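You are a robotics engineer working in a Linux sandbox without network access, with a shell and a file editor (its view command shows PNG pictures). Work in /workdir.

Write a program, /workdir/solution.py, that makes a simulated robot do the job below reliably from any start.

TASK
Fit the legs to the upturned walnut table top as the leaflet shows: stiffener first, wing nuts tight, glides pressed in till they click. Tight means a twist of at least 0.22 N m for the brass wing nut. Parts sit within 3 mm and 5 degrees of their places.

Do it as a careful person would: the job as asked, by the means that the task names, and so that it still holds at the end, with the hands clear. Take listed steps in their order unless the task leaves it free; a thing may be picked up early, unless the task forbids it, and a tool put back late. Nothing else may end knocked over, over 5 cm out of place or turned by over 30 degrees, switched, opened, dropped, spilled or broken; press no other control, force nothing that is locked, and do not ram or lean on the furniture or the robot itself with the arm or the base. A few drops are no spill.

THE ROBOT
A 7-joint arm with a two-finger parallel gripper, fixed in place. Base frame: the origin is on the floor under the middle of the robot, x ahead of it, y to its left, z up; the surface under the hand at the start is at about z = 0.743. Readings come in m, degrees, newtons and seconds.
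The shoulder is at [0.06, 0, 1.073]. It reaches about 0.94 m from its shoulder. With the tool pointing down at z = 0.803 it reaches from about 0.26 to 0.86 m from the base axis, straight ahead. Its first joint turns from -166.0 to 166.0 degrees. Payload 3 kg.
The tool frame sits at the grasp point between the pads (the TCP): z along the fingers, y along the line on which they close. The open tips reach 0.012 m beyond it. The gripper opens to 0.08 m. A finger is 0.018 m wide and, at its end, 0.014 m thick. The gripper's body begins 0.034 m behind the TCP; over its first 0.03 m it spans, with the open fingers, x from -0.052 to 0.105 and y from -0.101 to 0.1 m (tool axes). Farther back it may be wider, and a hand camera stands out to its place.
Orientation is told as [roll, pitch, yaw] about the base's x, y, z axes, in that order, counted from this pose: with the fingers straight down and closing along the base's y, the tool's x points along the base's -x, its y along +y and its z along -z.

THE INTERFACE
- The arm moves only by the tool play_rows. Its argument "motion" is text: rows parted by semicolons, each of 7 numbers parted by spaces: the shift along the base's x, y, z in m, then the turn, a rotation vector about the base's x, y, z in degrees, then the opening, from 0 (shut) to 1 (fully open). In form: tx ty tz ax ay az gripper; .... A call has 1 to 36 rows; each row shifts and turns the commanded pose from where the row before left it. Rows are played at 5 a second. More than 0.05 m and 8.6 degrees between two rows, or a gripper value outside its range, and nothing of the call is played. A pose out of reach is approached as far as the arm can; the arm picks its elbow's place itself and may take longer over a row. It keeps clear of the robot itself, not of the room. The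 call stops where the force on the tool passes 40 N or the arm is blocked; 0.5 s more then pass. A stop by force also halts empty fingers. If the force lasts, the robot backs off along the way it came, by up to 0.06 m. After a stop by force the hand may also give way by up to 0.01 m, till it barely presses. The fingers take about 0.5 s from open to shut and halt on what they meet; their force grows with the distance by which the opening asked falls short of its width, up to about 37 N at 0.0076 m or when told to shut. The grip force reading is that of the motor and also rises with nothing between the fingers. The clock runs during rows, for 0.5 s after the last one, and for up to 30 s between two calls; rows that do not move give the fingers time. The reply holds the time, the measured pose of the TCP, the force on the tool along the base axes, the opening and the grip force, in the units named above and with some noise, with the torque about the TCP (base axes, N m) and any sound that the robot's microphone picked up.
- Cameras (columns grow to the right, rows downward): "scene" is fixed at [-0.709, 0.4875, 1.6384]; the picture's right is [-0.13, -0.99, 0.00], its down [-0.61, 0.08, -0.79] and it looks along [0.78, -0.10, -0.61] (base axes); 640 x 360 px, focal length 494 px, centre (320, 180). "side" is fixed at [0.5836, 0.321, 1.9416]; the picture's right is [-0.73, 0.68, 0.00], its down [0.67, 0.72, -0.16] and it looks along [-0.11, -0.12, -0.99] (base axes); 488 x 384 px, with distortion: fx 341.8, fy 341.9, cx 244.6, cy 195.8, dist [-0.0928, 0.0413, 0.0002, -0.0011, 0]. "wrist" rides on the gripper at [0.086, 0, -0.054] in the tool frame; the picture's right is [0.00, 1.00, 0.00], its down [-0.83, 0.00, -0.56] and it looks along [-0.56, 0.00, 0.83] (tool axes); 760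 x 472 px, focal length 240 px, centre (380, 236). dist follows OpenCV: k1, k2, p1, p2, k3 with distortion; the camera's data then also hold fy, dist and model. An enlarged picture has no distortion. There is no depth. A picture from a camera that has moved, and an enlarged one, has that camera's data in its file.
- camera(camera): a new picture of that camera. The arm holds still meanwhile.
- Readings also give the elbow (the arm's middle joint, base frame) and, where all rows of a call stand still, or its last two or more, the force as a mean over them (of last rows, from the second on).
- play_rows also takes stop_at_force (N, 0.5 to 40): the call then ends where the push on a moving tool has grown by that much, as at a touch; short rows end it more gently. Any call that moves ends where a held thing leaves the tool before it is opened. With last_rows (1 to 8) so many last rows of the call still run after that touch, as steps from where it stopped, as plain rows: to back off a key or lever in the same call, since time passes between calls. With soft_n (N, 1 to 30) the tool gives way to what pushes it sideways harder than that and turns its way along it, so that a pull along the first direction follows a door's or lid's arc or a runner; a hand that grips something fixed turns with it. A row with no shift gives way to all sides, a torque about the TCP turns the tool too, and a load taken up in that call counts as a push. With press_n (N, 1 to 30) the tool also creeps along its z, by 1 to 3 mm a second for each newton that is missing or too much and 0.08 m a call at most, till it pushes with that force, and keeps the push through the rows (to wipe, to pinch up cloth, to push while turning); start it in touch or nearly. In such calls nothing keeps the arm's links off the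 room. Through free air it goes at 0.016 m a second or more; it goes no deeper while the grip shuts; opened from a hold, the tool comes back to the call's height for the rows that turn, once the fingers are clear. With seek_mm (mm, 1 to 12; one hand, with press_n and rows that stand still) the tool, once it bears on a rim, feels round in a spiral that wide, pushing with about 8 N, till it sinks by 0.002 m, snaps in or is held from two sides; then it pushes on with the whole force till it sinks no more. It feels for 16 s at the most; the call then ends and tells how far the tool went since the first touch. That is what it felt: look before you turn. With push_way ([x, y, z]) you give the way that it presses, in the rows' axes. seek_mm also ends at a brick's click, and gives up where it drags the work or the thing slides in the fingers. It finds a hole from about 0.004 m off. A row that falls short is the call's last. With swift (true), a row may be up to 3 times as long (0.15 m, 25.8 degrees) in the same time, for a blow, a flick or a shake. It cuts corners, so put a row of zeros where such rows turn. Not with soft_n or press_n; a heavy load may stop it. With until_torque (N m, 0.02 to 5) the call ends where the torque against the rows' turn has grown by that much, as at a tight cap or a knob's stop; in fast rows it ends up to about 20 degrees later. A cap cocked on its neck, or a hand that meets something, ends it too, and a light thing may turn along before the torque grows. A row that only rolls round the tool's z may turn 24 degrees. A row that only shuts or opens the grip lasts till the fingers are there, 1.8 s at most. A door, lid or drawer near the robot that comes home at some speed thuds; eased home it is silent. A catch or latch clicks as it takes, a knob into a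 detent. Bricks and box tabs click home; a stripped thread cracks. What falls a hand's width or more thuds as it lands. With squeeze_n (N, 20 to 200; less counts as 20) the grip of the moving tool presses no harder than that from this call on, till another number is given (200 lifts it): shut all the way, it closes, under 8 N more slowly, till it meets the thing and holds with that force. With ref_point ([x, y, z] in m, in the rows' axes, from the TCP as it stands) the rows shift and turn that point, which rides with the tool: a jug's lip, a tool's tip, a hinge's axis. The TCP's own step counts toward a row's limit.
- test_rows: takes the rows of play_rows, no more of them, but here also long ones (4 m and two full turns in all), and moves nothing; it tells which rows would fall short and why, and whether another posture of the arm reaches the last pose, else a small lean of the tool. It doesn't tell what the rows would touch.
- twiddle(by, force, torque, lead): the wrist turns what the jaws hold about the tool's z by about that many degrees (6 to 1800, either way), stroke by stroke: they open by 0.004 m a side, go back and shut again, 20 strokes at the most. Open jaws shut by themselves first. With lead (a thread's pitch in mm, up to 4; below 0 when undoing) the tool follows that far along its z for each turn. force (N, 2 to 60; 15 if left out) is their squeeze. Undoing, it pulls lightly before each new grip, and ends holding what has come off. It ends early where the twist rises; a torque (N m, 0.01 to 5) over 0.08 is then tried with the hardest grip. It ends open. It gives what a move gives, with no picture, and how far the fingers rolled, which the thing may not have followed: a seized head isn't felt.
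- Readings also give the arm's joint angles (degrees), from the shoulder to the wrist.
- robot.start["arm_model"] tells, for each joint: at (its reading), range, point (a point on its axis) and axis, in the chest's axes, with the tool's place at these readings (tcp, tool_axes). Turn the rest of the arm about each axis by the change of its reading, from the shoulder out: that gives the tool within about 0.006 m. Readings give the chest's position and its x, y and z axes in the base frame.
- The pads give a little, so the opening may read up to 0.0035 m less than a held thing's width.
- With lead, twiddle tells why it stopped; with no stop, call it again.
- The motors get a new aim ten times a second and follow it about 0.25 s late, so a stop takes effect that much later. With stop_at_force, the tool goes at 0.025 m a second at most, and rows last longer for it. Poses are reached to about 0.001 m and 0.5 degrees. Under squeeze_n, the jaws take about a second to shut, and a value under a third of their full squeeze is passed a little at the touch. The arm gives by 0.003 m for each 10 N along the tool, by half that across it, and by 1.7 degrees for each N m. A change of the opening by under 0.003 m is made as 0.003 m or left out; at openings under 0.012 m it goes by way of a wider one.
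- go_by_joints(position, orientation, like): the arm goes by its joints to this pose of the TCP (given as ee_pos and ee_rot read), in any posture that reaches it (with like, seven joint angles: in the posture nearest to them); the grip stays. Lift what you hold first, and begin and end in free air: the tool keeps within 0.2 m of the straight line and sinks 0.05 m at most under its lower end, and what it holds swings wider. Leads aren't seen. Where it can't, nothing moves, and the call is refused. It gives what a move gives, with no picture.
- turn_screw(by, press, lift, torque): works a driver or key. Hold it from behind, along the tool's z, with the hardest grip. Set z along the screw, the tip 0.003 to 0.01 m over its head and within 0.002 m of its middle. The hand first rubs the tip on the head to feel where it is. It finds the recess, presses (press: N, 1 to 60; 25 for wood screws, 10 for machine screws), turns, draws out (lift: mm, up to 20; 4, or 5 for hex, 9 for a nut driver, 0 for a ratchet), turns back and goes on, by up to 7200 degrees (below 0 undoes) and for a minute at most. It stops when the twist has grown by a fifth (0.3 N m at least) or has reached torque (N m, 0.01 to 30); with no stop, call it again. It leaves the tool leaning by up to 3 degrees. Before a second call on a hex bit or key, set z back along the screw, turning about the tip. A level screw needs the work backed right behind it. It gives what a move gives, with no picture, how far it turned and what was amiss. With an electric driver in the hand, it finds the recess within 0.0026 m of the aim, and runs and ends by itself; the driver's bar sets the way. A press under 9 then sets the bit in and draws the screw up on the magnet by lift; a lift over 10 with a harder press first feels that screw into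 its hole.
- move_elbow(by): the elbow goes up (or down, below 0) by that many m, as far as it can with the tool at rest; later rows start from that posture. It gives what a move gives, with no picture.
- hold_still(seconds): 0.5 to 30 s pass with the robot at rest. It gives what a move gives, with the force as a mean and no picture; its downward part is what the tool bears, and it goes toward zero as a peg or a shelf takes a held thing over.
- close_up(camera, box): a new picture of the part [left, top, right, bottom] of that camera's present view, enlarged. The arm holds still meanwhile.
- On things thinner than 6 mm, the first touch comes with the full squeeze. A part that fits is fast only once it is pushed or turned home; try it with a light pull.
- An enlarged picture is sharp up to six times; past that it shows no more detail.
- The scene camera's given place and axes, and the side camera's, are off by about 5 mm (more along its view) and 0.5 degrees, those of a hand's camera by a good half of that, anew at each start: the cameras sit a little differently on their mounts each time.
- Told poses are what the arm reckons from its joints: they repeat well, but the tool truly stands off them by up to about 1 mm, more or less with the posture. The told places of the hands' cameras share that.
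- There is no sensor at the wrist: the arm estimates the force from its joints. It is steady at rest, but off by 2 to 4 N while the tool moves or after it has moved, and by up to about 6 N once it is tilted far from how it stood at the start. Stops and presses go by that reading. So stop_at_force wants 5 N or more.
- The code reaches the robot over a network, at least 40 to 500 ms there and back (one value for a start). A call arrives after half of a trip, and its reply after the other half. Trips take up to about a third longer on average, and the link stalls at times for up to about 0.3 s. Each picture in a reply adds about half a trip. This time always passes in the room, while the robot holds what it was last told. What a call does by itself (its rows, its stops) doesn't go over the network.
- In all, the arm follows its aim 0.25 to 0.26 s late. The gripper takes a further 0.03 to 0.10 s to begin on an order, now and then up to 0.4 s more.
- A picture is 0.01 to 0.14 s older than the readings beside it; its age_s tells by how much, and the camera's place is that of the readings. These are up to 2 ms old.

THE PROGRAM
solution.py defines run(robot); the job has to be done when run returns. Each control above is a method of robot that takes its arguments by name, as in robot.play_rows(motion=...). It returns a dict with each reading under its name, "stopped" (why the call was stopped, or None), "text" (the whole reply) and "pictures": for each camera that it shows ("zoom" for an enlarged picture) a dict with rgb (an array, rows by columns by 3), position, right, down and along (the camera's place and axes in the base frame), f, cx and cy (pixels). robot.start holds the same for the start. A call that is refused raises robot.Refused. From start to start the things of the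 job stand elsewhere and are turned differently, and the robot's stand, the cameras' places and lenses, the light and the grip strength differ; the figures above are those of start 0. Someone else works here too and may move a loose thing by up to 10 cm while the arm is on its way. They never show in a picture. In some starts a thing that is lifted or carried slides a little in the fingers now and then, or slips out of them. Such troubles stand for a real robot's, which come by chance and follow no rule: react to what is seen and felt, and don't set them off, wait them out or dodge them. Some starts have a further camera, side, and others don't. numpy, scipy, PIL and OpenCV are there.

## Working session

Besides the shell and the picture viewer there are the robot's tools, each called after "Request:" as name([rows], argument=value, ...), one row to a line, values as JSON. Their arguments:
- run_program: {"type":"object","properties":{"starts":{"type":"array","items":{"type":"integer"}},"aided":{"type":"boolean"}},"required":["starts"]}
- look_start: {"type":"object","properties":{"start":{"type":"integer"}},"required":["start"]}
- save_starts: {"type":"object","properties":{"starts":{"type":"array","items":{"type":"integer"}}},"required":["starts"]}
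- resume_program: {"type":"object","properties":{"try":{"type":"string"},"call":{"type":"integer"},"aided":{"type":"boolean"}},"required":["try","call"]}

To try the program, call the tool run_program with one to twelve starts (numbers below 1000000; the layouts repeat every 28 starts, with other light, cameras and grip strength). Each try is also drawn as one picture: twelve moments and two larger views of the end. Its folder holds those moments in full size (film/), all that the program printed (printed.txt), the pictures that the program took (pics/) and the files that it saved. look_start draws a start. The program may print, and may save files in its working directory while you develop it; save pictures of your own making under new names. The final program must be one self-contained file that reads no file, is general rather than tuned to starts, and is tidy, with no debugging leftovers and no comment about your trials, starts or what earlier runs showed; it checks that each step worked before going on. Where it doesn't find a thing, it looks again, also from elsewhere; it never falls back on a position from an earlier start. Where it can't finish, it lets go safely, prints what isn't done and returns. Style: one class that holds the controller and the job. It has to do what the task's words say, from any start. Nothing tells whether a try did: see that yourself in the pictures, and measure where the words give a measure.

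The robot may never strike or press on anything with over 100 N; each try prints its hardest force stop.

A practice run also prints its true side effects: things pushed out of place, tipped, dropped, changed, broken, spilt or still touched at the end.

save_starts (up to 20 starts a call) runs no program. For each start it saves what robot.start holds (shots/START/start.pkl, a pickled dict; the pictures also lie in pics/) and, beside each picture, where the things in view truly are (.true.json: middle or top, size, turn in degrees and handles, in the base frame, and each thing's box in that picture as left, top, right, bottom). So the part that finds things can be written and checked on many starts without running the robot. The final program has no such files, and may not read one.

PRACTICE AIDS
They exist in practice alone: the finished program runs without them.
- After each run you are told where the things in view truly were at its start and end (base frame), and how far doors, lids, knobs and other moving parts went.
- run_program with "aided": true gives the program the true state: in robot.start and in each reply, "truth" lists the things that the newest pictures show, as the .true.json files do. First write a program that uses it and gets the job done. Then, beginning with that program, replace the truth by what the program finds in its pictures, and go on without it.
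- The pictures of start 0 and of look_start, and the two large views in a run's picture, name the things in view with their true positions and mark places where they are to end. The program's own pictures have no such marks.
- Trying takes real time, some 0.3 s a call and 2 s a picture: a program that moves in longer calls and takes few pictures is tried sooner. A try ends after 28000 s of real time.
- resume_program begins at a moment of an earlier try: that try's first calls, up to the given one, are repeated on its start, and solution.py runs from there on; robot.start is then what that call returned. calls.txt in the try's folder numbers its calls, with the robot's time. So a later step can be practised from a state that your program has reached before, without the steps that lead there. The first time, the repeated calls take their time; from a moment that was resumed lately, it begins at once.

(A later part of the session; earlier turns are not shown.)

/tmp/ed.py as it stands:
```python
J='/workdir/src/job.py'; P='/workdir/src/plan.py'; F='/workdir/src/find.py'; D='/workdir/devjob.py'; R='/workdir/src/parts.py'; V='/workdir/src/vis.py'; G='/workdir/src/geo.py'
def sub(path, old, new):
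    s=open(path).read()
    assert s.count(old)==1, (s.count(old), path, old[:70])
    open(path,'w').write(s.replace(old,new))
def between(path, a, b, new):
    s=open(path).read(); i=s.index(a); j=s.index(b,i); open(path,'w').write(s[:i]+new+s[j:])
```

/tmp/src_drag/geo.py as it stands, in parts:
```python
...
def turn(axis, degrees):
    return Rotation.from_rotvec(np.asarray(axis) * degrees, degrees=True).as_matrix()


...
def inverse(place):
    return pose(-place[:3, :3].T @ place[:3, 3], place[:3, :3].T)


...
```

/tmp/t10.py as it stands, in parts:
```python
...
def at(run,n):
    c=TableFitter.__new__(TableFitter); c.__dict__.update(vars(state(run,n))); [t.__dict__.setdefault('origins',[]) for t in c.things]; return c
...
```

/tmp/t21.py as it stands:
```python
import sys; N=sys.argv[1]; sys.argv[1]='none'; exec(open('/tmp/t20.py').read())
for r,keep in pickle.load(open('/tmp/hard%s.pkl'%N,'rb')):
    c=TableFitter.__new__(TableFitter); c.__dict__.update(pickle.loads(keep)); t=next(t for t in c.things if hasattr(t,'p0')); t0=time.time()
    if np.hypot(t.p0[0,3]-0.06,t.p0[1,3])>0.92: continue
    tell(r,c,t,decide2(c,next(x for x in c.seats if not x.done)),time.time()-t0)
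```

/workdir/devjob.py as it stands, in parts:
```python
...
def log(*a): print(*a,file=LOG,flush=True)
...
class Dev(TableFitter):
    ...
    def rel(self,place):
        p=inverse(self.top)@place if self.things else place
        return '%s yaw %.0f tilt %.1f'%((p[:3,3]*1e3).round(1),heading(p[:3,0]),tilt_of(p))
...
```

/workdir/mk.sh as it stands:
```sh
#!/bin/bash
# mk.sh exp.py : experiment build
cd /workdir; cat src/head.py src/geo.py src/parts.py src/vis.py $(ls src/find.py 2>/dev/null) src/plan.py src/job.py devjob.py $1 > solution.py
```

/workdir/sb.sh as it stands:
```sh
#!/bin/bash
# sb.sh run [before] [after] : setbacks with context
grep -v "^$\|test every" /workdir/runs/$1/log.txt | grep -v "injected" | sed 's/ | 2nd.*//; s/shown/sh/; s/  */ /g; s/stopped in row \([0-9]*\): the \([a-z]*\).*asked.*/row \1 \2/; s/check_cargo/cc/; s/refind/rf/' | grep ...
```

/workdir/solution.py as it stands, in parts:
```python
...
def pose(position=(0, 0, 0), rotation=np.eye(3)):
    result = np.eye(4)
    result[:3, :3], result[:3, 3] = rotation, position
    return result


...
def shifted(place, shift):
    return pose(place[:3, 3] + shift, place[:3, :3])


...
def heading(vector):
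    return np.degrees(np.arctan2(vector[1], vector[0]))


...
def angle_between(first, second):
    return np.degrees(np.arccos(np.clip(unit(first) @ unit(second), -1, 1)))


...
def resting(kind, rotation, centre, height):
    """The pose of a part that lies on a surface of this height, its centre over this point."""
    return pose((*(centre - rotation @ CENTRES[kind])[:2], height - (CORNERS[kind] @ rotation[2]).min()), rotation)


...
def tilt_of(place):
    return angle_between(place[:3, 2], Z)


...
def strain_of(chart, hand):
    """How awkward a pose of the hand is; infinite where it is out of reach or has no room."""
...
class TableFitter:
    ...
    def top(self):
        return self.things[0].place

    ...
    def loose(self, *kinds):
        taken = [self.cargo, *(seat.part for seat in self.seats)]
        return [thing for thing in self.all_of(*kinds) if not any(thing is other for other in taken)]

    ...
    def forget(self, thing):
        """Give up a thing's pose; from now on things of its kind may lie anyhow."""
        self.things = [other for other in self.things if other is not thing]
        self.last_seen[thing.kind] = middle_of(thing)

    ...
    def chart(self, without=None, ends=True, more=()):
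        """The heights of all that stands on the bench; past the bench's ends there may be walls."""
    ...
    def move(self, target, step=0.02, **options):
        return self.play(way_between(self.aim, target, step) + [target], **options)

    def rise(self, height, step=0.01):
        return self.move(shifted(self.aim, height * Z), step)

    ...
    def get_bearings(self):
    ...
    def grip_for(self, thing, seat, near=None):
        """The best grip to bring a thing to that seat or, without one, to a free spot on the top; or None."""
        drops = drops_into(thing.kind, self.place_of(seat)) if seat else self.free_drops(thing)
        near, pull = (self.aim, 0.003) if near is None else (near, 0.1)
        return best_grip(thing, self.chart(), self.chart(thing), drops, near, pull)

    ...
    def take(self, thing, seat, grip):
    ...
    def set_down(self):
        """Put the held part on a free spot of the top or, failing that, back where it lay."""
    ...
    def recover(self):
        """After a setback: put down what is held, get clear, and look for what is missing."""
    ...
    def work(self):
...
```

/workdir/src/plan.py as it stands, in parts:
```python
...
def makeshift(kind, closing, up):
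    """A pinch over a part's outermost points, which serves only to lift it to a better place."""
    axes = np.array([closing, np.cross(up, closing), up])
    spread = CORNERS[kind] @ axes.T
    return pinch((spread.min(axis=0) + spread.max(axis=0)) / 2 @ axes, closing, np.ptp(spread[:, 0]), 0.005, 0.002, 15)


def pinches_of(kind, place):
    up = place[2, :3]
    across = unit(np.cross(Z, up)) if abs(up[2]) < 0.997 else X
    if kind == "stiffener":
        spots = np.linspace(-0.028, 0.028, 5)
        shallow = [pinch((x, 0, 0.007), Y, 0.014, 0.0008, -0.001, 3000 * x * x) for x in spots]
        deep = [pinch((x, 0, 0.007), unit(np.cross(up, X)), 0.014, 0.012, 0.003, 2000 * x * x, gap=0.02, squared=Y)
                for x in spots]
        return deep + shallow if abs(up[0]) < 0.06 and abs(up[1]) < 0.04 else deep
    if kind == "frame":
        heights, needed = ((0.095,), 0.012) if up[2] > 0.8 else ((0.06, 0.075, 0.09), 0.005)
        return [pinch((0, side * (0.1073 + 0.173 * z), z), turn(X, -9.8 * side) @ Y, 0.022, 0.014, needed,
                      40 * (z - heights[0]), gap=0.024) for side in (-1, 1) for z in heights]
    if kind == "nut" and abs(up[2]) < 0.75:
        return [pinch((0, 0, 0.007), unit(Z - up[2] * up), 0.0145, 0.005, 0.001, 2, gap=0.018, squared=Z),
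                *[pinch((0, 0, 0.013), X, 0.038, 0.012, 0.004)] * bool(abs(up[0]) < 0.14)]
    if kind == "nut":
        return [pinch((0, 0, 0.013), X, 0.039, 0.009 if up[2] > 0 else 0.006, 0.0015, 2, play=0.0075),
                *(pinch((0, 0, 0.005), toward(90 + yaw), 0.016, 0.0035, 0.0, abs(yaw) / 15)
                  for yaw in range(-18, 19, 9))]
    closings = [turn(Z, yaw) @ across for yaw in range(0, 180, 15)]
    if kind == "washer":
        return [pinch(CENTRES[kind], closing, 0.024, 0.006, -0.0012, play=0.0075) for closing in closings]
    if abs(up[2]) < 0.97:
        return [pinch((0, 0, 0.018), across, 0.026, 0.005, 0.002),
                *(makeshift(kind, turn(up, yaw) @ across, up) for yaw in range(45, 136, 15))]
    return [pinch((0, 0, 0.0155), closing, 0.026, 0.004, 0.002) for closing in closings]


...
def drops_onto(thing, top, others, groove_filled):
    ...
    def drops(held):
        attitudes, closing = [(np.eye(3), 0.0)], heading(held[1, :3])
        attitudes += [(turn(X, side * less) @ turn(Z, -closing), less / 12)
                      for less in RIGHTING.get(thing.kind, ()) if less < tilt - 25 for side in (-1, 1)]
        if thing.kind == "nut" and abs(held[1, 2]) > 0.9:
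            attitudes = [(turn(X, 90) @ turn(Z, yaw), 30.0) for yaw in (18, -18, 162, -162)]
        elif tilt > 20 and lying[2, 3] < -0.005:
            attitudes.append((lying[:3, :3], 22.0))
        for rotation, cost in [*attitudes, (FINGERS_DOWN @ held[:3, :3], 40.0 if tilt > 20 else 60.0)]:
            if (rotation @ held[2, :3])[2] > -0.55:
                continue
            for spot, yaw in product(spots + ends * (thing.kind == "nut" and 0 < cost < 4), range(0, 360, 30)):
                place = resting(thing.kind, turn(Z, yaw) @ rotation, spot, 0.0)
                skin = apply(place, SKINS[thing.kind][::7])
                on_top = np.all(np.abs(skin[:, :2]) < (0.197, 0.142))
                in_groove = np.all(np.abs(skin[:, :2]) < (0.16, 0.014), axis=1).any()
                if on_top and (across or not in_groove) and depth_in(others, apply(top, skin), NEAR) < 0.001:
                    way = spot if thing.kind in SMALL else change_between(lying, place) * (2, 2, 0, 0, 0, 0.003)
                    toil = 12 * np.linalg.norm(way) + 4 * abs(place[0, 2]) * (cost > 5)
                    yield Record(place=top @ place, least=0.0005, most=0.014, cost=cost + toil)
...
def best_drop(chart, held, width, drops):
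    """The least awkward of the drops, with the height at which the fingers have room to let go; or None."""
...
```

```bash
cd /workdir; cat > /tmp/e3.py <<'E'
exec(open('/tmp/ed.py').read())
sub(P,'''                *(makeshift(kind, turn(up, yaw) @ across, up) for yaw in range(45, 136, 15))]''','''                *(makeshift(kind, turn(up, yaw) @ across, up) for yaw in range(50, 131, 10) if abs(up[2]) < 0.2)]''')
sub(P,'''        elif tilt > 20 and lying[2, 3] < -0.005:''','''        elif thing.kind == "glide" and abs(held[1, 2]) > 0.6:
            attitudes = [(lying[:3, :3], 22.0)]
        elif tilt > 20 and lying[2, 3] < -0.005:''')
E
python3 /tmp/e3.py; export OMP_NUM_THREADS=1 OPENBLAS_NUM_THREADS=1; (timeout 570 python3 /tmp/t21.py 1 > /tmp/o1.txt 2>&1 &) ; timeout 570 python3 /tmp/t21.py 2 > /tmp/o2.txt 2>&1; sleep 15; cat /tmp/o1.txt /tmp/o2.txt | cut -c1-190 | grep glide; ls /tmp/*.py | tr '\n' ' '; grep -l "INJECT" /tmp/*.py
```

```text
054_start14 glide [-564. -166.] tilt 90 r 0.700 ['stage:glide c38'] 5s
054_start20 glide [-570.  102.] tilt 90 r 0.843 ['stage:glide c42'] 2s
058_start59 glide [-194. -187.] tilt 90 r 0.318 ['stage:glide c43'] 3s
058_start60 glide [-370.  196.] tilt 90 r 0.874 ['sweep [40. -0.] o80 c20', 'stage:glide c31'] 8s
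058_start61 glide [-468.  264.] tilt 90 r 0.866 ['stage:glide c44'] 3s
058_start62 glide [-335.  211.] tilt 90 r 0.847 ['stage:glide c42'] 2s
058_start63 glide [-242.  -98.] tilt 90 r 0.517 ['stage:glide c40'] 6s
058_start66 glide [-264.  356.] tilt 0 r 0.881 ['FAIL'] 8s
062_start71 glide [-293.  318.] tilt 0 r 0.903 ['FAIL'] 8s
062_start73 glide [-234.  313.] tilt 90 r 0.829 ['stage:glide c42'] 2s
062_start75 glide [-372.  318.] tilt 90 r 0.868 ['sweep [40.  0.] o80 c17', 'stage:glide c30'] 8s
062_start76 glide [-19. 170.] tilt 90 r 0.662 ['stage:glide c46'] 1s
062_start77 glide [-189.  198.] tilt 90 r 0.773 ['stage:glide c40'] 1s
062_start92 glide [-521.  116.] tilt 90 r 0.836 ['stage:glide c41'] 4s
054_start15 glide [-463.  129.] tilt 90 r 0.831 ['stage:glide c42'] 3s
054_start18 glide [-563.  -50.] tilt 90 r 0.634 ['stage:glide c45'] 2s
054_start18 glide [-586.  -52.] tilt 90 r 0.651 ['stage:glide c46'] 1s
054_start19 glide [-283.  305.] tilt 90 r 0.808 ['stage:glide c42'] 1s
054_start20 glide [-419. -133.] tilt 90 r 0.573 ['stage:glide c39'] 13s
058_start57 glide [-432.    4.] tilt 90 r 0.755 ['stage:glide c38'] 2s
058_start60 glide [-579.   23.] tilt 90 r 0.838 ['stage:glide c41'] 1s
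058_start62 glide [-403.  231.] tilt 90 r 0.896 ['sweep [35. 20.] o80 c52', 'FAIL'] 22s
058_start63 glide [-329.  257.] tilt 90 r 0.864 ['stage:glide c49'] 1s
062_start68 glide [-483.  273.] tilt 0 r 0.909 ['FAIL'] 10s
062_start69 glide [-305.  355.] tilt 0 r 0.875 ['FAIL'] 9s
062_start69 glide [-366.  355.] tilt 90 r 0.900 ['FAIL'] 6s
062_start71 glide [-270.  164.] tilt 90 r 0.754 ['stage:glide c39'] 8s
062_start76 glide [-28. 181.] tilt 90 r 0.673 ['FAIL'] 6s
062_start92 glide [-539.  158.] tilt 90 r 0.880 ['stage:glide c48'] 1s
/tmp/basin.py /tmp/c1.py /tmp/c2.py /tmp/c3.py /tmp/c4.py /tmp/core.py /tmp/d.py /tmp/e1.py /tmp/e10.py /tmp/e11.py /tmp/e12.py /tmp/e2.py /tmp/e3.py /tmp/e4.py /tmp/e5.py /tmp/e6.py /tmp/e7.py /tmp/e8.py /tmp/e9.py /tmp/ed.py /tmp/exp.py /tmp/expbase.py /tmp/f1.py /tmp/fall.py /tmp/ff.py /tmp/ff2.py /tmp/ff_set.py /tmp/final_063.py /tmp/final_v1.py /tmp/full.py /tmp/inj.py /tmp/injf.py /tmp/injs.py /tmp/injx.py /tmp/jo.py /tmp/l.py /tmp/lanes.py /tmp/lay.py /tmp/lay2.py /tmp/m1.py /tmp/m2.py /tmp/m3.py /tmp/m4.py /tmp/m5.py /tmp/m6.py /tmp/map.py /tmp/p1.py /tmp/p2.py /tmp/p3.py /tmp/p4.py /tmp/p5.py /tmp/p6.py /tmp/p7.py /tmp/p8.py /tmp/plansim.py /tmp/res.py /tmp/res2.py /tmp/rightsim.py /tmp/t.py /tmp/t1.py /tmp/t10.py /tmp/t11.py /tmp/t12.py /tmp/t2.py /tmp/t20.py /tmp/t21.py /tmp/t3.py /tmp/t3b.py /tmp/t4.py /tmp/t5.py /tmp/t6.py /tmp/t7.py /tmp/t8.py /tmp/t9.py /tmp/x.py /tmp/x1.py /tmp/x2.py /tmp/inj.py
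/tmp/injf.py
/tmp/injs.py
/tmp/injx.py
```

```bash
cd /workdir; cat > /tmp/mk1.py <<'E'
_pinches_of=pinches_of
FORCE=[None]
def pinches_of(kind,place):
    P=_pinches_of(kind,place)
    if kind=='glide' and FORCE[0] is not None and len(P)==10: return [P[1+FORCE[0]]]
    return P
class T(Dev):
    def trial(self,g,k):
        grip=self.grip_for(g,None)
        if not grip: return log('no grip')
        self.take(g,None,grip)
        h=self.aim
        for s in (1,-1):
            t=shifted(h@pose(rotation=turn(Y,s*55)),-0.008*Z)
            if angle_between(t[:3,2],-Z)<56 and np.isfinite(strain_of(self.chart(),t)): break
        else: log('no lean'); self.set_down(); return
        self.move(t); self.cargo=None; self.grip(0.05); self.rise(0.06); self.forget(g)
        known=list(self.things); self.recover()
        new=[x for x in self.loose('glide') if not any(x is o for o in known)]
        if not new: return log('lost')
        g=new[0]; log('TOPPLED',self.rel(g.place))
        if abs(tilt_of(g.place)-90)>10: return
        for j in range(9):
            FORCE[0]=(k+j)%9; grip=self.grip_for(g,None)
            if grip: break
        else: return log('no makeshift')
        log('PHI',50+10*FORCE[0])
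        self.take(g,None,grip); self.set_down(); log('RESULT',self.rel(g.place))
    def tests(self):
        k=int(abs(self.top[0,3]*1e4))%9
        for i,g in enumerate(self.loose('glide')):
            FORCE[0]=None
            try: self.trial(g,k+2*i)
            except Setback as e:
                log('FAILED',e); FORCE[0]=None
                try: self.recover()
                except Setback as e: log('again',e)
def run(robot):
    c=T(robot); c.limit=14
    try:
        c.get_bearings(); c.get_bearings=lambda: None
        if np.linalg.norm(c.top[:2,3]-(0.6,0.08))<0.01: c.work()
        else: c.tests()
    except Exception: s=traceback.format_exc(); log(s); print(s[-200:])
E
./mk.sh /tmp/mk1.py; python3 -c "import ast;ast.parse(open('solution.py').read())"
```

```text
(no output)
```

Request:
run_program(starts=[26,22,23,24,25])

```text
start 26: the program ran to its end; ended at 1375 s after 660 calls; force stops 0; side effects: none; picture: runs/064_start26/film.png
truly, at the start (base frame, m): steel stiffener middle [0.616, -0.25, 0.747], turned -3.0 degrees; steel leg frame middle [0.588, 0.342, 0.8], turned -90.0 degrees; steel leg frame middle [0.595, -0.187, 0.8], turned -92.0 degrees; wide washer middle [0.55, 0.437, 0.767], turned -91.0 degrees; wide washer middle [0.61, 0.436, 0.767], turned -91.0 degrees; wide washer middle [0.67, 0.434, 0.767], turned -91.0 degrees; wide washer middle [0.73, 0.433, 0.767], turned -91.0 degrees; brass wing nut middle [0.673, -0.3, 0.75], turned 128.0 degrees; white glide middle [0.726, 0.565, 0.75], turned 80.0 degrees; brass wing nut middle [0.803, -0.174, 0.75], turned 99.0 degrees; white glide middle [0.478, 0.419, 0.75], turned -32.0 degrees; brass wing nut middle [0.589, -0.386, 0.75], turned -143.0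 degrees; white glide middle [0.503, 0.619, 0.75], turned 27.0 degrees; brass wing nut middle [0.729, -0.383, 0.75], turned 133.0 degrees; white glide middle [0.769, 0.319, 0.75], turned 173.0 degrees; walnut table top middle [0.6, 0.08, 0.766], turned -90.0 degrees
truly, at the end (base frame, m): steel stiffener middle [0.6, 0.08, 0.764], turned 90.0 degrees; steel leg frame middle [0.599, 0.226, 0.831], turned -90.0 degrees; steel leg frame middle [0.599, -0.065, 0.831], turned -90.0 degrees; wide washer middle [0.559, 0.225, 0.776], turned 149.0 degrees; wide washer middle [0.559, -0.065, 0.776], turned -61.0 degrees; wide washer middle [0.639, 0.225, 0.776], turned -46.0 degrees; wide washer middle [0.64, -0.065, 0.776], turned -47.0 degrees; brass wing nut middle [0.639, 0.225, 0.787], turned -101.0 degrees; white glide middle [0.725, -0.065, 0.892], turned -40.0 degrees; brass wing nut middle [0.559, 0.225, 0.787], turned 31.0 degrees; white glide middle [0.473, 0.226, 0.892], turned -32.0 degrees; brass wing nut middle [0.559, -0.065, 0.787], turned 171.0 degrees; white glide middle [0.473, -0.066, 0.892], turned 13.0 degrees; brass wing nut middle [0.639, -0.065, 0.787], turned 153.0 degrees; white glide middle [0.725, 0.225, 0.892], turned 140.0 degrees; walnut table top middle [0.599, 0.08, 0.766], turned -90.0 degrees
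Setback: the part has slipped out of the fingers
Setback: the part has slipped out of the fingers
The legs are fitted.

start 22: the program ran to its end; ended at 266 s after 153 calls; force stops 0; side effects: none; picture: runs/064_start22/film.png
truly, at the start (base frame, m): steel stiffener middle [0.537, -0.284, 0.747], turned -11.0 degrees; steel leg frame middle [0.481, 0.349, 0.8], turned -86.0 degrees; steel leg frame middle [0.496, -0.191, 0.8], turned -92.0 degrees; wide washer middle [0.421, 0.457, 0.767], turned -92.0 degrees; wide washer middle [0.481, 0.455, 0.767], turned -92.0 degrees; wide washer middle [0.541, 0.453, 0.767], turned -92.0 degrees; wide washer middle [0.601, 0.451, 0.767], turned -92.0 degrees; brass wing nut middle [0.334, -0.37, 0.75], turned 42.0 degrees; white glide middle [0.337, 0.468, 0.75], turned 54.0 degrees; brass wing nut middle [0.504, -0.365, 0.75], turned 29.0 degrees; white glide middle [0.388, 0.555, 0.75], turned 95.0 degrees; brass wing nut middle [0.417, -0.381, 0.75], turned 42.0 degrees; white glide middle [0.691, 0.221, 0.75], turned 163.0 degrees; brass wing nut middle [0.326, -0.282, 0.75], turned -164.0 degrees; white glide middle [0.684, 0.412, 0.75], turned 113.0 degrees; walnut table top middle [0.5, 0.08, 0.766], turned -90.0 degrees
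truly, at the end (base frame, m): steel stiffener middle [0.537, -0.284, 0.747], turned -11.0 degrees; steel leg frame middle [0.481, 0.349, 0.8], turned -86.0 degrees; steel leg frame middle [0.496, -0.191, 0.8], turned -92.0 degrees; wide washer middle [0.421, 0.457, 0.767], turned -92.0 degrees; wide washer middle [0.481, 0.455, 0.767], turned -92.0 degrees; wide washer middle [0.541, 0.453, 0.767], turned -92.0 degrees; wide washer middle [0.601, 0.451, 0.767], turned -92.0 degrees; brass wing nut middle [0.334, -0.37, 0.75], turned 42.0 degrees; white glide middle [0.46, 0.079, 0.781], turned 84.0 degrees; white glide middle [0.438, 0.566, 0.75], turned 110.0 degrees; brass wing nut middle [0.417, -0.381, 0.75], turned 42.0 degrees; white glide middle [0.54, 0.08, 0.781], turned -137.0 degrees; brass wing nut middle [0.326, -0.282, 0.75], turned -164.0 degrees; white glide middle [0.54, 0.145, 0.781], turned 113.0 degrees; walnut table top middle [0.5, 0.08, 0.766], turned -90.0 degrees; leaflet middle [0.859, 0.124, 0.873], turned -83.0 degrees

start 23: the program ran to its end; ended at 258 s after 152 calls; force stops 0; side effects: none; picture: runs/064_start23/film.png
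truly, at the start (base frame, m): steel stiffener middle [0.606, 0.104, 0.747], turned 46.0 degrees; steel leg frame middle [0.298, 0.653, 0.8], turned -38.0 degrees; steel leg frame middle [0.521, 0.119, 0.8], turned -49.0 degrees; wide washer middle [0.055, 0.525, 0.767], turned -45.0 degrees; wide washer middle [0.098, 0.567, 0.767], turned -45.0 degrees; wide washer middle [0.14, 0.609, 0.767], turned -45.0 degrees; wide washer middle [0.183, 0.652, 0.767], turned -45.0 degrees; brass wing nut middle [0.678, 0.113, 0.75], turned 92.0 degrees; white glide middle [0.01, 0.676, 0.75], turned -140.0 degrees; brass wing nut middle [0.736, 0.287, 0.75], turned -27.0 degrees; white glide middle [0.037, 0.451, 0.75], turned -114.0 degrees; brass wing nut middle [0.557, -0.013, 0.75], turned -12.0 degrees; white glide middle [0.2, 0.78, 0.75], turned -37.0 degrees; brass wing nut middle [0.692, -0.041, 0.75], turned 117.0 degrees; white glide middle [-0.039, 0.621, 0.75], turned -150.0 degrees; walnut table top middle [0.368, 0.339, 0.766], turned -45.0 degrees
truly, at the end (base frame, m): steel stiffener middle [0.606, 0.104, 0.747], turned 46.0 degrees; steel leg frame middle [0.298, 0.653, 0.8], turned -38.0 degrees; steel leg frame middle [0.521, 0.119, 0.8], turned -49.0 degrees; wide washer middle [0.055, 0.525, 0.767], turned -45.0 degrees; wide washer middle [0.098, 0.567, 0.767], turned -45.0 degrees; wide washer middle [0.14, 0.609, 0.767], turned -45.0 degrees; wide washer middle [0.183, 0.652, 0.767], turned -45.0 degrees; brass wing nut middle [0.678, 0.113, 0.75], turned 92.0 degrees; white glide middle [0.396, 0.367, 0.781], turned -127.0 degrees; brass wing nut middle [0.736, 0.287, 0.75], turned -27.0 degrees; white glide middle [0.339, 0.311, 0.781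], turned -159.0 degrees; brass wing nut middle [0.557, -0.013, 0.75], turned -12.0 degrees; white glide middle [0.351, 0.413, 0.781], turned 9.0 degrees; brass wing nut middle [0.692, -0.041, 0.75], turned 117.0 degrees; white glide middle [0.294, 0.356, 0.781], turned 165.0 degrees; walnut table top middle [0.368, 0.339, 0.766], turned -45.0 degrees

start 24: the program ran to its end; ended at 258 s after 162 calls; force stops 0; side effects: none; picture: runs/064_start24/film.png
truly, at the start (base frame, m): steel stiffener middle [0.572, -0.006, 0.747], turned 140.0 degrees; steel leg frame middle [0.205, 0.564, 0.8], turned -50.0 degrees; steel leg frame middle [0.753, 0.265, 0.8], turned -38.0 degrees; wide washer middle [0.091, 0.56, 0.767], turned -45.0 degrees; wide washer middle [0.133, 0.602, 0.767], turned -45.0 degrees; wide washer middle [0.175, 0.645, 0.767], turned -45.0 degrees; wide washer middle [0.218, 0.687, 0.767], turned -45.0 degrees; brass wing nut middle [0.63, 0.141, 0.75], turned -46.0 degrees; white glide middle [-0.015, 0.635, 0.75], turned -124.0 degrees; brass wing nut middle [0.82, 0.12, 0.75], turned -12.0 degrees; white glide middle [0.272, 0.748, 0.75], turned 179.0 degrees; brass wing nut middle [0.719, 0.063, 0.75], turned 119.0 degrees; white glide middle [0.318, 0.703, 0.75], turned 148.0 degrees; brass wing nut middle [0.664, 0.033, 0.75], turned 60.0 degrees; white glide middle [0.051, 0.71, 0.75], turned -134.0 degrees; fittings holder middle [0.134, 0.643, 0.753], turned -45.0 degrees
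truly, at the end (base frame, m): steel stiffener middle [0.572, -0.006, 0.747], turned 140.0 degrees; steel leg frame middle [0.205, 0.564, 0.8], turned -50.0 degrees; steel leg frame middle [0.753, 0.265, 0.8], turned -38.0 degrees; wide washer middle [0.091, 0.56, 0.767], turned -45.0 degrees; wide washer middle [0.133, 0.602, 0.767], turned -45.0 degrees; wide washer middle [0.175, 0.645, 0.767], turned -45.0 degrees; wide washer middle [0.218, 0.687, 0.767], turned -45.0 degrees; brass wing nut middle [0.63, 0.141, 0.75], turned -46.0 degrees; white glide middle [0.386, 0.448, 0.781], turned -139.0 degrees; brass wing nut middle [0.82, 0.12, 0.75], turned -12.0 degrees; white glide middle [0.375, 0.347, 0.781], turned 100.0 degrees; brass wing nut middle [0.719, 0.063, 0.75], turned 119.0 degrees; white glide middle [0.329, 0.392, 0.781], turned 104.0 degrees; brass wing nut middle [0.664, 0.033, 0.75], turned 60.0 degrees; white glide middle [0.432, 0.403, 0.781], turned -119.0 degrees; walnut table top middle [0.403, 0.375, 0.766], turned -45.0 degrees

start 25: the program ran to its end; ended at 274 s after 159 calls; force stops 0; side effects: none; picture: runs/064_start25/film.png
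truly, at the start (base frame, m): steel stiffener middle [0.62, 0.107, 0.747], turned 46.0 degrees; steel leg frame middle [0.203, 0.535, 0.8], turned -47.0 degrees; steel leg frame middle [0.515, 0.102, 0.8], turned -45.0 degrees; wide washer middle [0.111, 0.549, 0.767], turned -44.0 degrees; wide washer middle [0.152, 0.593, 0.767], turned -44.0 degrees; wide washer middle [0.194, 0.636, 0.767], turned -44.0 degrees; wide washer middle [0.236, 0.679, 0.767], turned -44.0 degrees; brass wing nut middle [0.724, 0.096, 0.75], turned -38.0 degrees; white glide middle [0.112, 0.351, 0.75], turned -51.0 degrees; brass wing nut middle [0.8, 0.187, 0.75], turned -44.0 degrees; white glide middle [-0.042, 0.683, 0.75], turned -21.0 degrees; brass wing nut middle [0.571, -0.037, 0.75], turned 22.0 degrees; white glide middle [0.322, 0.668, 0.75], turned 179.0 degrees; brass wing nut middle [0.642, 0.004, 0.75], turned 73.0 degrees; white glide middle [-0.018, 0.506, 0.75], turned -134.0 degrees; walnut table top middle [0.368, 0.339, 0.766], turned -45.0 degrees
truly, at the end (base frame, m): steel stiffener middle [0.62, 0.107, 0.747], turned 46.0 degrees; steel leg frame middle [0.203, 0.535, 0.8], turned -47.0 degrees; steel leg frame middle [0.515, 0.102, 0.8], turned -45.0 degrees; wide washer middle [0.111, 0.549, 0.767], turned -44.0 degrees; wide washer middle [0.152, 0.593, 0.767], turned -44.0 degrees; wide washer middle [0.194, 0.636, 0.767], turned -44.0 degrees; wide washer middle [0.236, 0.679, 0.767], turned -44.0 degrees; brass wing nut middle [0.724, 0.096, 0.75], turned -38.0 degrees; white glide middle [0.396, 0.367, 0.781], turned -36.0 degrees; brass wing nut middle [0.8, 0.187, 0.75], turned -44.0 degrees; white glide middle [0.35, 0.413, 0.781], turned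 -36.0 degrees; brass wing nut middle [0.571, -0.037, 0.75], turned 22.0 degrees; white glide middle [0.34, 0.311, 0.781], turned 134.0 degrees; brass wing nut middle [0.642, 0.004, 0.75], turned 73.0 degrees; white glide middle [0.006, 0.438, 0.75], turned 158.0 degrees; walnut table top middle [0.368, 0.339, 0.766], turned -45.0 degrees
```

```bash
cd /workdir; grep -h "no lean\|TOPPLED\|PHI\|RESULT\|FAILED\|no grip\|lost\|again\|no makeshift" runs/064_start2[2-5]/log.txt | cut -c1-110; ./sb.sh 064_start26 6 3
```

```text
no lean
FAILED the fingers haven't got hold of the part
no lean
no lean
no lean
no lean
no lean
no lean
no lean
no lean
FAILED the part has slipped out of the fingers
no lean
no lean
no lean
no lean
no lean
TOPPLED [-325.5 -185.9   -9.9] yaw 45 tilt 179.8
420 >> take nut nut t=668
426 rf nut OK [462.5 128.8 -30.5] yaw -138 tilt 0.4 sup 0.91 sh 1.00 ovl 0.95
433 shut pos [ 729.4 -381.5 754.4] F [0.94 0.68 1.03] Tz -0.06 w 0.0147 
434 >> insert nut t=679
436 forget nut [380.9 105. 9.9] yaw -133 tilt 0.5
436 LOST pos [ 705.5 -299.8 794.9] F [-0.1 -0.3 -0.2] Tz -0.06 w 0.0 stopped in row 6: the held thing left the tool; the commanded pose
436 SETBACK in line_up the part has slipped out of the fingers
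436 >> recover t=681
440 scan nut OK [423.6 117.1 -30.7] yaw -121 tilt 0.5 sup 0.95 sh 1.00 ovl 0.87
443 check_top leaflet OK [ 5.8 222.3 -31.1] yaw 4 tilt 0.0 sup 1.05 sh 0.36 ovl 0.80
--
499 >> take glide glide t=819
505 rf glide OK [-238.7 169.8 -30.7] yaw 90 tilt 0.2 sup 0.86 sh 1.00 ovl 0.90
512 shut pos [769.6 318.9 764.1] F [1.48 0.22 0.56] Tz 0.01 w 0.0249 
513 >> insert glide t=830
515 forget glide [-229.3 164.9 72.9] yaw 93 tilt 0.2
515 LOST pos [764.7 310. 867.7] F [1.4 0.6 1. ] Tz -0.06 w 0.0 stopped in row 4: the held thing left the tool; the commanded pose is no
515 SETBACK in line_up the part has slipped out of the fingers
515 >> recover t=832
519 scan glide OK [-236.7 170.2 -28.9] yaw -77 tilt 47.2 sup 0.86 sh 1.00 ovl 0.95
522 check_top leaflet OK [ 5.8 222.4 -31.1] yaw 4 tilt 0.0 sup 1.05 sh 0.36 ovl 0.80
```

```bash
cd /workdir; cat > /tmp/mk1.py <<'E'
_pinches_of=pinches_of
FORCE=[None]
def pinches_of(kind,place):
    P=_pinches_of(kind,place)
    if kind=='glide' and FORCE[0] is not None and len(P)==10: return [P[1+FORCE[0]]]
    return P
class T(Dev):
    spot=None
    def free_drops(self,thing):
        if self.spot is None: return super().free_drops(thing)
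        return lambda held: [Record(place=resting('glide',turn(Z,heading(held[1,:3])*0+yaw)@turn(X,s*90)@turn(Z,-heading(held[1,:3])),self.spot,self.bench),least=.0005,most=.014,cost=-30) for yaw in range(0,360,20) for s in (-1,1)]
    def trial(self,g,k):
        self.spot=g.place[:3,3].copy()
        grip=self.grip_for(g,None)
        if not grip: return log('no grip')
        self.take(g,None,grip); self.set_down(); self.spot=None
        log('TOPPLED',self.rel(g.place)); self.shunned.clear()
        if abs(tilt_of(g.place)-90)>10: return
        for j in range(9):
            FORCE[0]=(k+j)%9; grip=self.grip_for(g,None)
            if grip: break
        else: return log('no makeshift')
        log('PHI',50+10*FORCE[0])
        self.take(g,None,grip); self.set_down(); log('RESULT',self.rel(g.place))
    def tests(self):
        k=int(abs(self.top[0,3]*1e4))%9
        for i,g in enumerate(self.loose('glide')):
            FORCE[0]=None
            try: self.trial(g,k+2*i)
            except Setback as e:
                log('FAILED',e); FORCE[0]=None; self.spot=None
                try: self.recover()
                except Setback as e: log('again',e)
def run(robot):
    c=T(robot); c.limit=14
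    try:
        c.get_bearings(); c.tests()
    except Exception: s=traceback.format_exc(); log(s); print(s[-200:])
E
./mk.sh /tmp/mk1.py; python3 -c "import ast;ast.parse(open('solution.py').read())"
```

```text
(no output)
```

Request:
run_program(starts=[22,23,24,25])

```text
start 22: the program ran to its end; ended at 76 s after 48 calls; force stops 0; side effects: none; picture: runs/065_start22/film.png
truly, at the start (base frame, m): steel stiffener middle [0.537, -0.284, 0.747], turned -11.0 degrees; steel leg frame middle [0.481, 0.349, 0.8], turned -86.0 degrees; steel leg frame middle [0.496, -0.191, 0.8], turned -92.0 degrees; wide washer middle [0.421, 0.457, 0.767], turned -92.0 degrees; wide washer middle [0.481, 0.455, 0.767], turned -92.0 degrees; wide washer middle [0.541, 0.453, 0.767], turned -92.0 degrees; wide washer middle [0.601, 0.451, 0.767], turned -92.0 degrees; brass wing nut middle [0.334, -0.37, 0.75], turned 42.0 degrees; white glide middle [0.337, 0.468, 0.75], turned 54.0 degrees; brass wing nut middle [0.504, -0.365, 0.75], turned 29.0 degrees; white glide middle [0.388, 0.555, 0.75], turned 95.0 degrees; brass wing nut middle [0.417, -0.381, 0.75], turned 42.0 degrees; white glide middle [0.691, 0.221, 0.75], turned 163.0 degrees; brass wing nut middle [0.326, -0.282, 0.75], turned -164.0 degrees; white glide middle [0.684, 0.412, 0.75], turned 113.0 degrees; walnut table top middle [0.5, 0.08, 0.766], turned -90.0 degrees
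truly, at the end (base frame, m): steel stiffener middle [0.537, -0.284, 0.747], turned -11.0 degrees; steel leg frame middle [0.481, 0.349, 0.8], turned -86.0 degrees; steel leg frame middle [0.496, -0.191, 0.8], turned -92.0 degrees; wide washer middle [0.421, 0.457, 0.767], turned -92.0 degrees; wide washer middle [0.481, 0.455, 0.767], turned -92.0 degrees; wide washer middle [0.541, 0.453, 0.767], turned -92.0 degrees; wide washer middle [0.601, 0.451, 0.767], turned -92.0 degrees; brass wing nut middle [0.334, -0.37, 0.75], turned 42.0 degrees; white glide middle [0.337, 0.468, 0.75], turned 54.0 degrees; brass wing nut middle [0.504, -0.365, 0.75], turned 29.0 degrees; white glide middle [0.388, 0.555, 0.75], turned 95.0 degrees; brass wing nut middle [0.417, -0.381, 0.75], turned 42.0 degrees; white glide middle [0.691, 0.221, 0.75], turned 163.0 degrees; brass wing nut middle [0.326, -0.282, 0.75], turned -164.0 degrees; white glide middle [0.684, 0.412, 0.75], turned 113.0 degrees; walnut table top middle [0.5, 0.08, 0.766], turned -90.0 degrees

start 23: the program ran to its end; ended at 71 s after 46 calls; force stops 0; side effects: none; picture: runs/065_start23/film.png
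truly, at the start (base frame, m): steel stiffener middle [0.606, 0.104, 0.747], turned 46.0 degrees; steel leg frame middle [0.298, 0.653, 0.8], turned -38.0 degrees; steel leg frame middle [0.521, 0.119, 0.8], turned -49.0 degrees; wide washer middle [0.055, 0.525, 0.767], turned -45.0 degrees; wide washer middle [0.098, 0.567, 0.767], turned -45.0 degrees; wide washer middle [0.14, 0.609, 0.767], turned -45.0 degrees; wide washer middle [0.183, 0.652, 0.767], turned -45.0 degrees; brass wing nut middle [0.678, 0.113, 0.75], turned 92.0 degrees; white glide middle [0.01, 0.676, 0.75], turned -140.0 degrees; brass wing nut middle [0.736, 0.287, 0.75], turned -27.0 degrees; white glide middle [0.037, 0.451, 0.75], turned -114.0 degrees; brass wing nut middle [0.557, -0.013, 0.75], turned -12.0 degrees; white glide middle [0.2, 0.78, 0.75], turned -37.0 degrees; brass wing nut middle [0.692, -0.041, 0.75], turned 117.0 degrees; white glide middle [-0.039, 0.621, 0.75], turned -150.0 degrees; walnut table top middle [0.368, 0.339, 0.766], turned -45.0 degrees
truly, at the end (base frame, m): steel stiffener middle [0.606, 0.104, 0.747], turned 46.0 degrees; steel leg frame middle [0.298, 0.653, 0.8], turned -38.0 degrees; steel leg frame middle [0.521, 0.119, 0.8], turned -49.0 degrees; wide washer middle [0.055, 0.525, 0.767], turned -45.0 degrees; wide washer middle [0.098, 0.567, 0.767], turned -45.0 degrees; wide washer middle [0.14, 0.609, 0.767], turned -45.0 degrees; wide washer middle [0.183, 0.652, 0.767], turned -45.0 degrees; brass wing nut middle [0.678, 0.113, 0.75], turned 92.0 degrees; white glide middle [0.01, 0.676, 0.75], turned -140.0 degrees; brass wing nut middle [0.736, 0.287, 0.75], turned -27.0 degrees; white glide middle [0.037, 0.451, 0.75], turned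 -114.0 degrees; brass wing nut middle [0.557, -0.013, 0.75], turned -12.0 degrees; white glide middle [0.2, 0.78, 0.75], turned -37.0 degrees; brass wing nut middle [0.692, -0.041, 0.75], turned 117.0 degrees; white glide middle [-0.039, 0.621, 0.75], turned -150.0 degrees; walnut table top middle [0.368, 0.339, 0.766], turned -45.0 degrees

start 24: the program ran to its end; ended at 86 s after 55 calls; force stops 0; side effects: none; picture: runs/065_start24/film.png
truly, at the start (base frame, m): steel stiffener middle [0.572, -0.006, 0.747], turned 140.0 degrees; steel leg frame middle [0.205, 0.564, 0.8], turned -50.0 degrees; steel leg frame middle [0.753, 0.265, 0.8], turned -38.0 degrees; wide washer middle [0.091, 0.56, 0.767], turned -45.0 degrees; wide washer middle [0.133, 0.602, 0.767], turned -45.0 degrees; wide washer middle [0.175, 0.645, 0.767], turned -45.0 degrees; wide washer middle [0.218, 0.687, 0.767], turned -45.0 degrees; brass wing nut middle [0.63, 0.141, 0.75], turned -46.0 degrees; white glide middle [-0.015, 0.635, 0.75], turned -124.0 degrees; brass wing nut middle [0.82, 0.12, 0.75], turned -12.0 degrees; white glide middle [0.272, 0.748, 0.75], turned 179.0 degrees; brass wing nut middle [0.719, 0.063, 0.75], turned 119.0 degrees; white glide middle [0.318, 0.703, 0.75], turned 148.0 degrees; brass wing nut middle [0.664, 0.033, 0.75], turned 60.0 degrees; white glide middle [0.051, 0.71, 0.75], turned -134.0 degrees; fittings holder middle [0.134, 0.643, 0.753], turned -45.0 degrees
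truly, at the end (base frame, m): steel stiffener middle [0.572, -0.006, 0.747], turned 140.0 degrees; steel leg frame middle [0.205, 0.564, 0.8], turned -50.0 degrees; steel leg frame middle [0.753, 0.265, 0.8], turned -38.0 degrees; wide washer middle [0.091, 0.56, 0.767], turned -45.0 degrees; wide washer middle [0.133, 0.602, 0.767], turned -45.0 degrees; wide washer middle [0.175, 0.645, 0.767], turned -45.0 degrees; wide washer middle [0.218, 0.687, 0.767], turned -45.0 degrees; brass wing nut middle [0.63, 0.141, 0.75], turned -46.0 degrees; white glide middle [-0.015, 0.635, 0.75], turned -124.0 degrees; brass wing nut middle [0.82, 0.12, 0.75], turned -12.0 degrees; white glide middle [0.272, 0.748, 0.75], turned 179.0 degrees; brass wing nut middle [0.719, 0.063, 0.75], turned 119.0 degrees; white glide middle [0.318, 0.703, 0.75], turned 148.0 degrees; brass wing nut middle [0.664, 0.033, 0.75], turned 60.0 degrees; white glide middle [0.051, 0.71, 0.75], turned -134.0 degrees; fittings holder middle [0.134, 0.643, 0.753], turned -45.0 degrees

start 25: the program ran to its end; ended at 96 s after 59 calls; force stops 0; side effects: none; picture: runs/065_start25/film.png
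truly, at the start (base frame, m): steel stiffener middle [0.62, 0.107, 0.747], turned 46.0 degrees; steel leg frame middle [0.203, 0.535, 0.8], turned -47.0 degrees; steel leg frame middle [0.515, 0.102, 0.8], turned -45.0 degrees; wide washer middle [0.111, 0.549, 0.767], turned -44.0 degrees; wide washer middle [0.152, 0.593, 0.767], turned -44.0 degrees; wide washer middle [0.194, 0.636, 0.767], turned -44.0 degrees; wide washer middle [0.236, 0.679, 0.767], turned -44.0 degrees; brass wing nut middle [0.724, 0.096, 0.75], turned -38.0 degrees; white glide middle [0.112, 0.351, 0.75], turned -51.0 degrees; brass wing nut middle [0.8, 0.187, 0.75], turned -44.0 degrees; white glide middle [-0.042, 0.683, 0.75], turned -21.0 degrees; brass wing nut middle [0.571, -0.037, 0.75], turned 22.0 degrees; white glide middle [0.322, 0.668, 0.75], turned 179.0 degrees; brass wing nut middle [0.642, 0.004, 0.75], turned 73.0 degrees; white glide middle [-0.018, 0.506, 0.75], turned -134.0 degrees; walnut table top middle [0.368, 0.339, 0.766], turned -45.0 degrees
truly, at the end (base frame, m): steel stiffener middle [0.62, 0.107, 0.747], turned 46.0 degrees; steel leg frame middle [0.203, 0.535, 0.8], turned -47.0 degrees; steel leg frame middle [0.515, 0.102, 0.8], turned -45.0 degrees; wide washer middle [0.111, 0.549, 0.767], turned -44.0 degrees; wide washer middle [0.152, 0.593, 0.767], turned -44.0 degrees; wide washer middle [0.194, 0.636, 0.767], turned -44.0 degrees; wide washer middle [0.236, 0.679, 0.767], turned -44.0 degrees; brass wing nut middle [0.724, 0.096, 0.75], turned -38.0 degrees; white glide middle [0.112, 0.351, 0.75], turned -51.0 degrees; brass wing nut middle [0.8, 0.187, 0.75], turned -44.0 degrees; white glide middle [-0.042, 0.683, 0.75], turned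 -21.0 degrees; brass wing nut middle [0.571, -0.037, 0.75], turned 22.0 degrees; white glide middle [0.322, 0.668, 0.75], turned 179.0 degrees; brass wing nut middle [0.642, 0.004, 0.75], turned 73.0 degrees; white glide middle [-0.018, 0.506, 0.75], turned -134.0 degrees; fittings holder middle [0.153, 0.634, 0.753], turned -44.0 degrees
```

```bash
cd /workdir; grep -h "no lean\|TOPPLED\|PHI\|RESULT\|FAILED\|no grip\|lost\|again\|no makeshift\|shut" runs/065_start2[2-5]/log.txt | sed 's/pos.*Tz//' | cut -c1-110 | tr '\n' ';' | sed 's/TOPPLED/\n/g'
```

```text
no grip;no grip;no grip;no grip;no grip;no grip;no grip;no grip;no grip;no grip;no grip;no grip;no grip;no grip;no grip;no grip;
```

```bash
cd /workdir; python3 - <<'E'
s=open('/tmp/mk1.py').read()
a=s.index('        return lambda held:'); b=s.index('    def trial')
s=s[:a]+'''        return lambda held: [Record(place=resting('glide',turn(Z,yaw)@turn(X,s*self.tilt)@turn(Z,-heading(held[1,:3])),self.spot,self.bench),least=.0005,most=.014,cost=-30) for yaw in range(0,360,20) for s in (-1,1)]
'''+s[b:]
s=s.replace('''        grip=self.grip_for(g,None)
        if not grip: return log('no grip')
        self.take(g,None,grip); self.set_down(); self.spot=None
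''','''        for self.tilt in (48,90):
            grip=self.grip_for(g,None)
            if not grip: self.spot=None; return log('no grip')
            self.take(g,None,grip); self.set_down(); self.shunned.clear()
        self.spot=None
''')
open('/tmp/mk1.py','w').write(s)
E
cat > /tmp/t22.py <<'E'
__name__='x'; exec(open('/tmp/t10.py').read())
Dev=TableFitter; exec(open('/tmp/mk1.py').read())
for r in ('062_start70','062_start71','062_start72'):
    c=at(r,int(sorted(glob.glob('/workdir/runs/%s/st/*.pkl'%r))[0][-8:-4])); c.__class__=T
    for g in c.loose('glide'):
        c.spot=g.place[:3,3].copy(); out=[]
        for c.tilt in (48,90):
            grip=c.grip_for(g,None); out.append(bool(grip))
            if not grip: break
            held=inverse(grip.hand)@grip.part; g.place=best_drop(c.chart(g),held,0.026,c.free_drops(g)(held)).place
        print(r,out,round(tilt_of(g.place)),end='; ')
E
python3 /tmp/t22.py
```

```text
062_start70 [True, False] 48; 062_start70 [True, True] 90; 062_start70 [False] 179; 062_start70 [True, True] 90; 062_start71 [True, True] 90; 062_start71 [True, False] 48; 062_start71 [False] 179; 062_start71 [False] 0; 062_start72 [True, True] 90; 062_start72 [True, False] 48; 062_start72 [True, False] 48; 062_start72 [True, True] 90; 
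```

```bash
cd /workdir; ./mk.sh /tmp/mk1.py; python3 -c "import ast;ast.parse(open('solution.py').read())"
```

```text
(no output)
```

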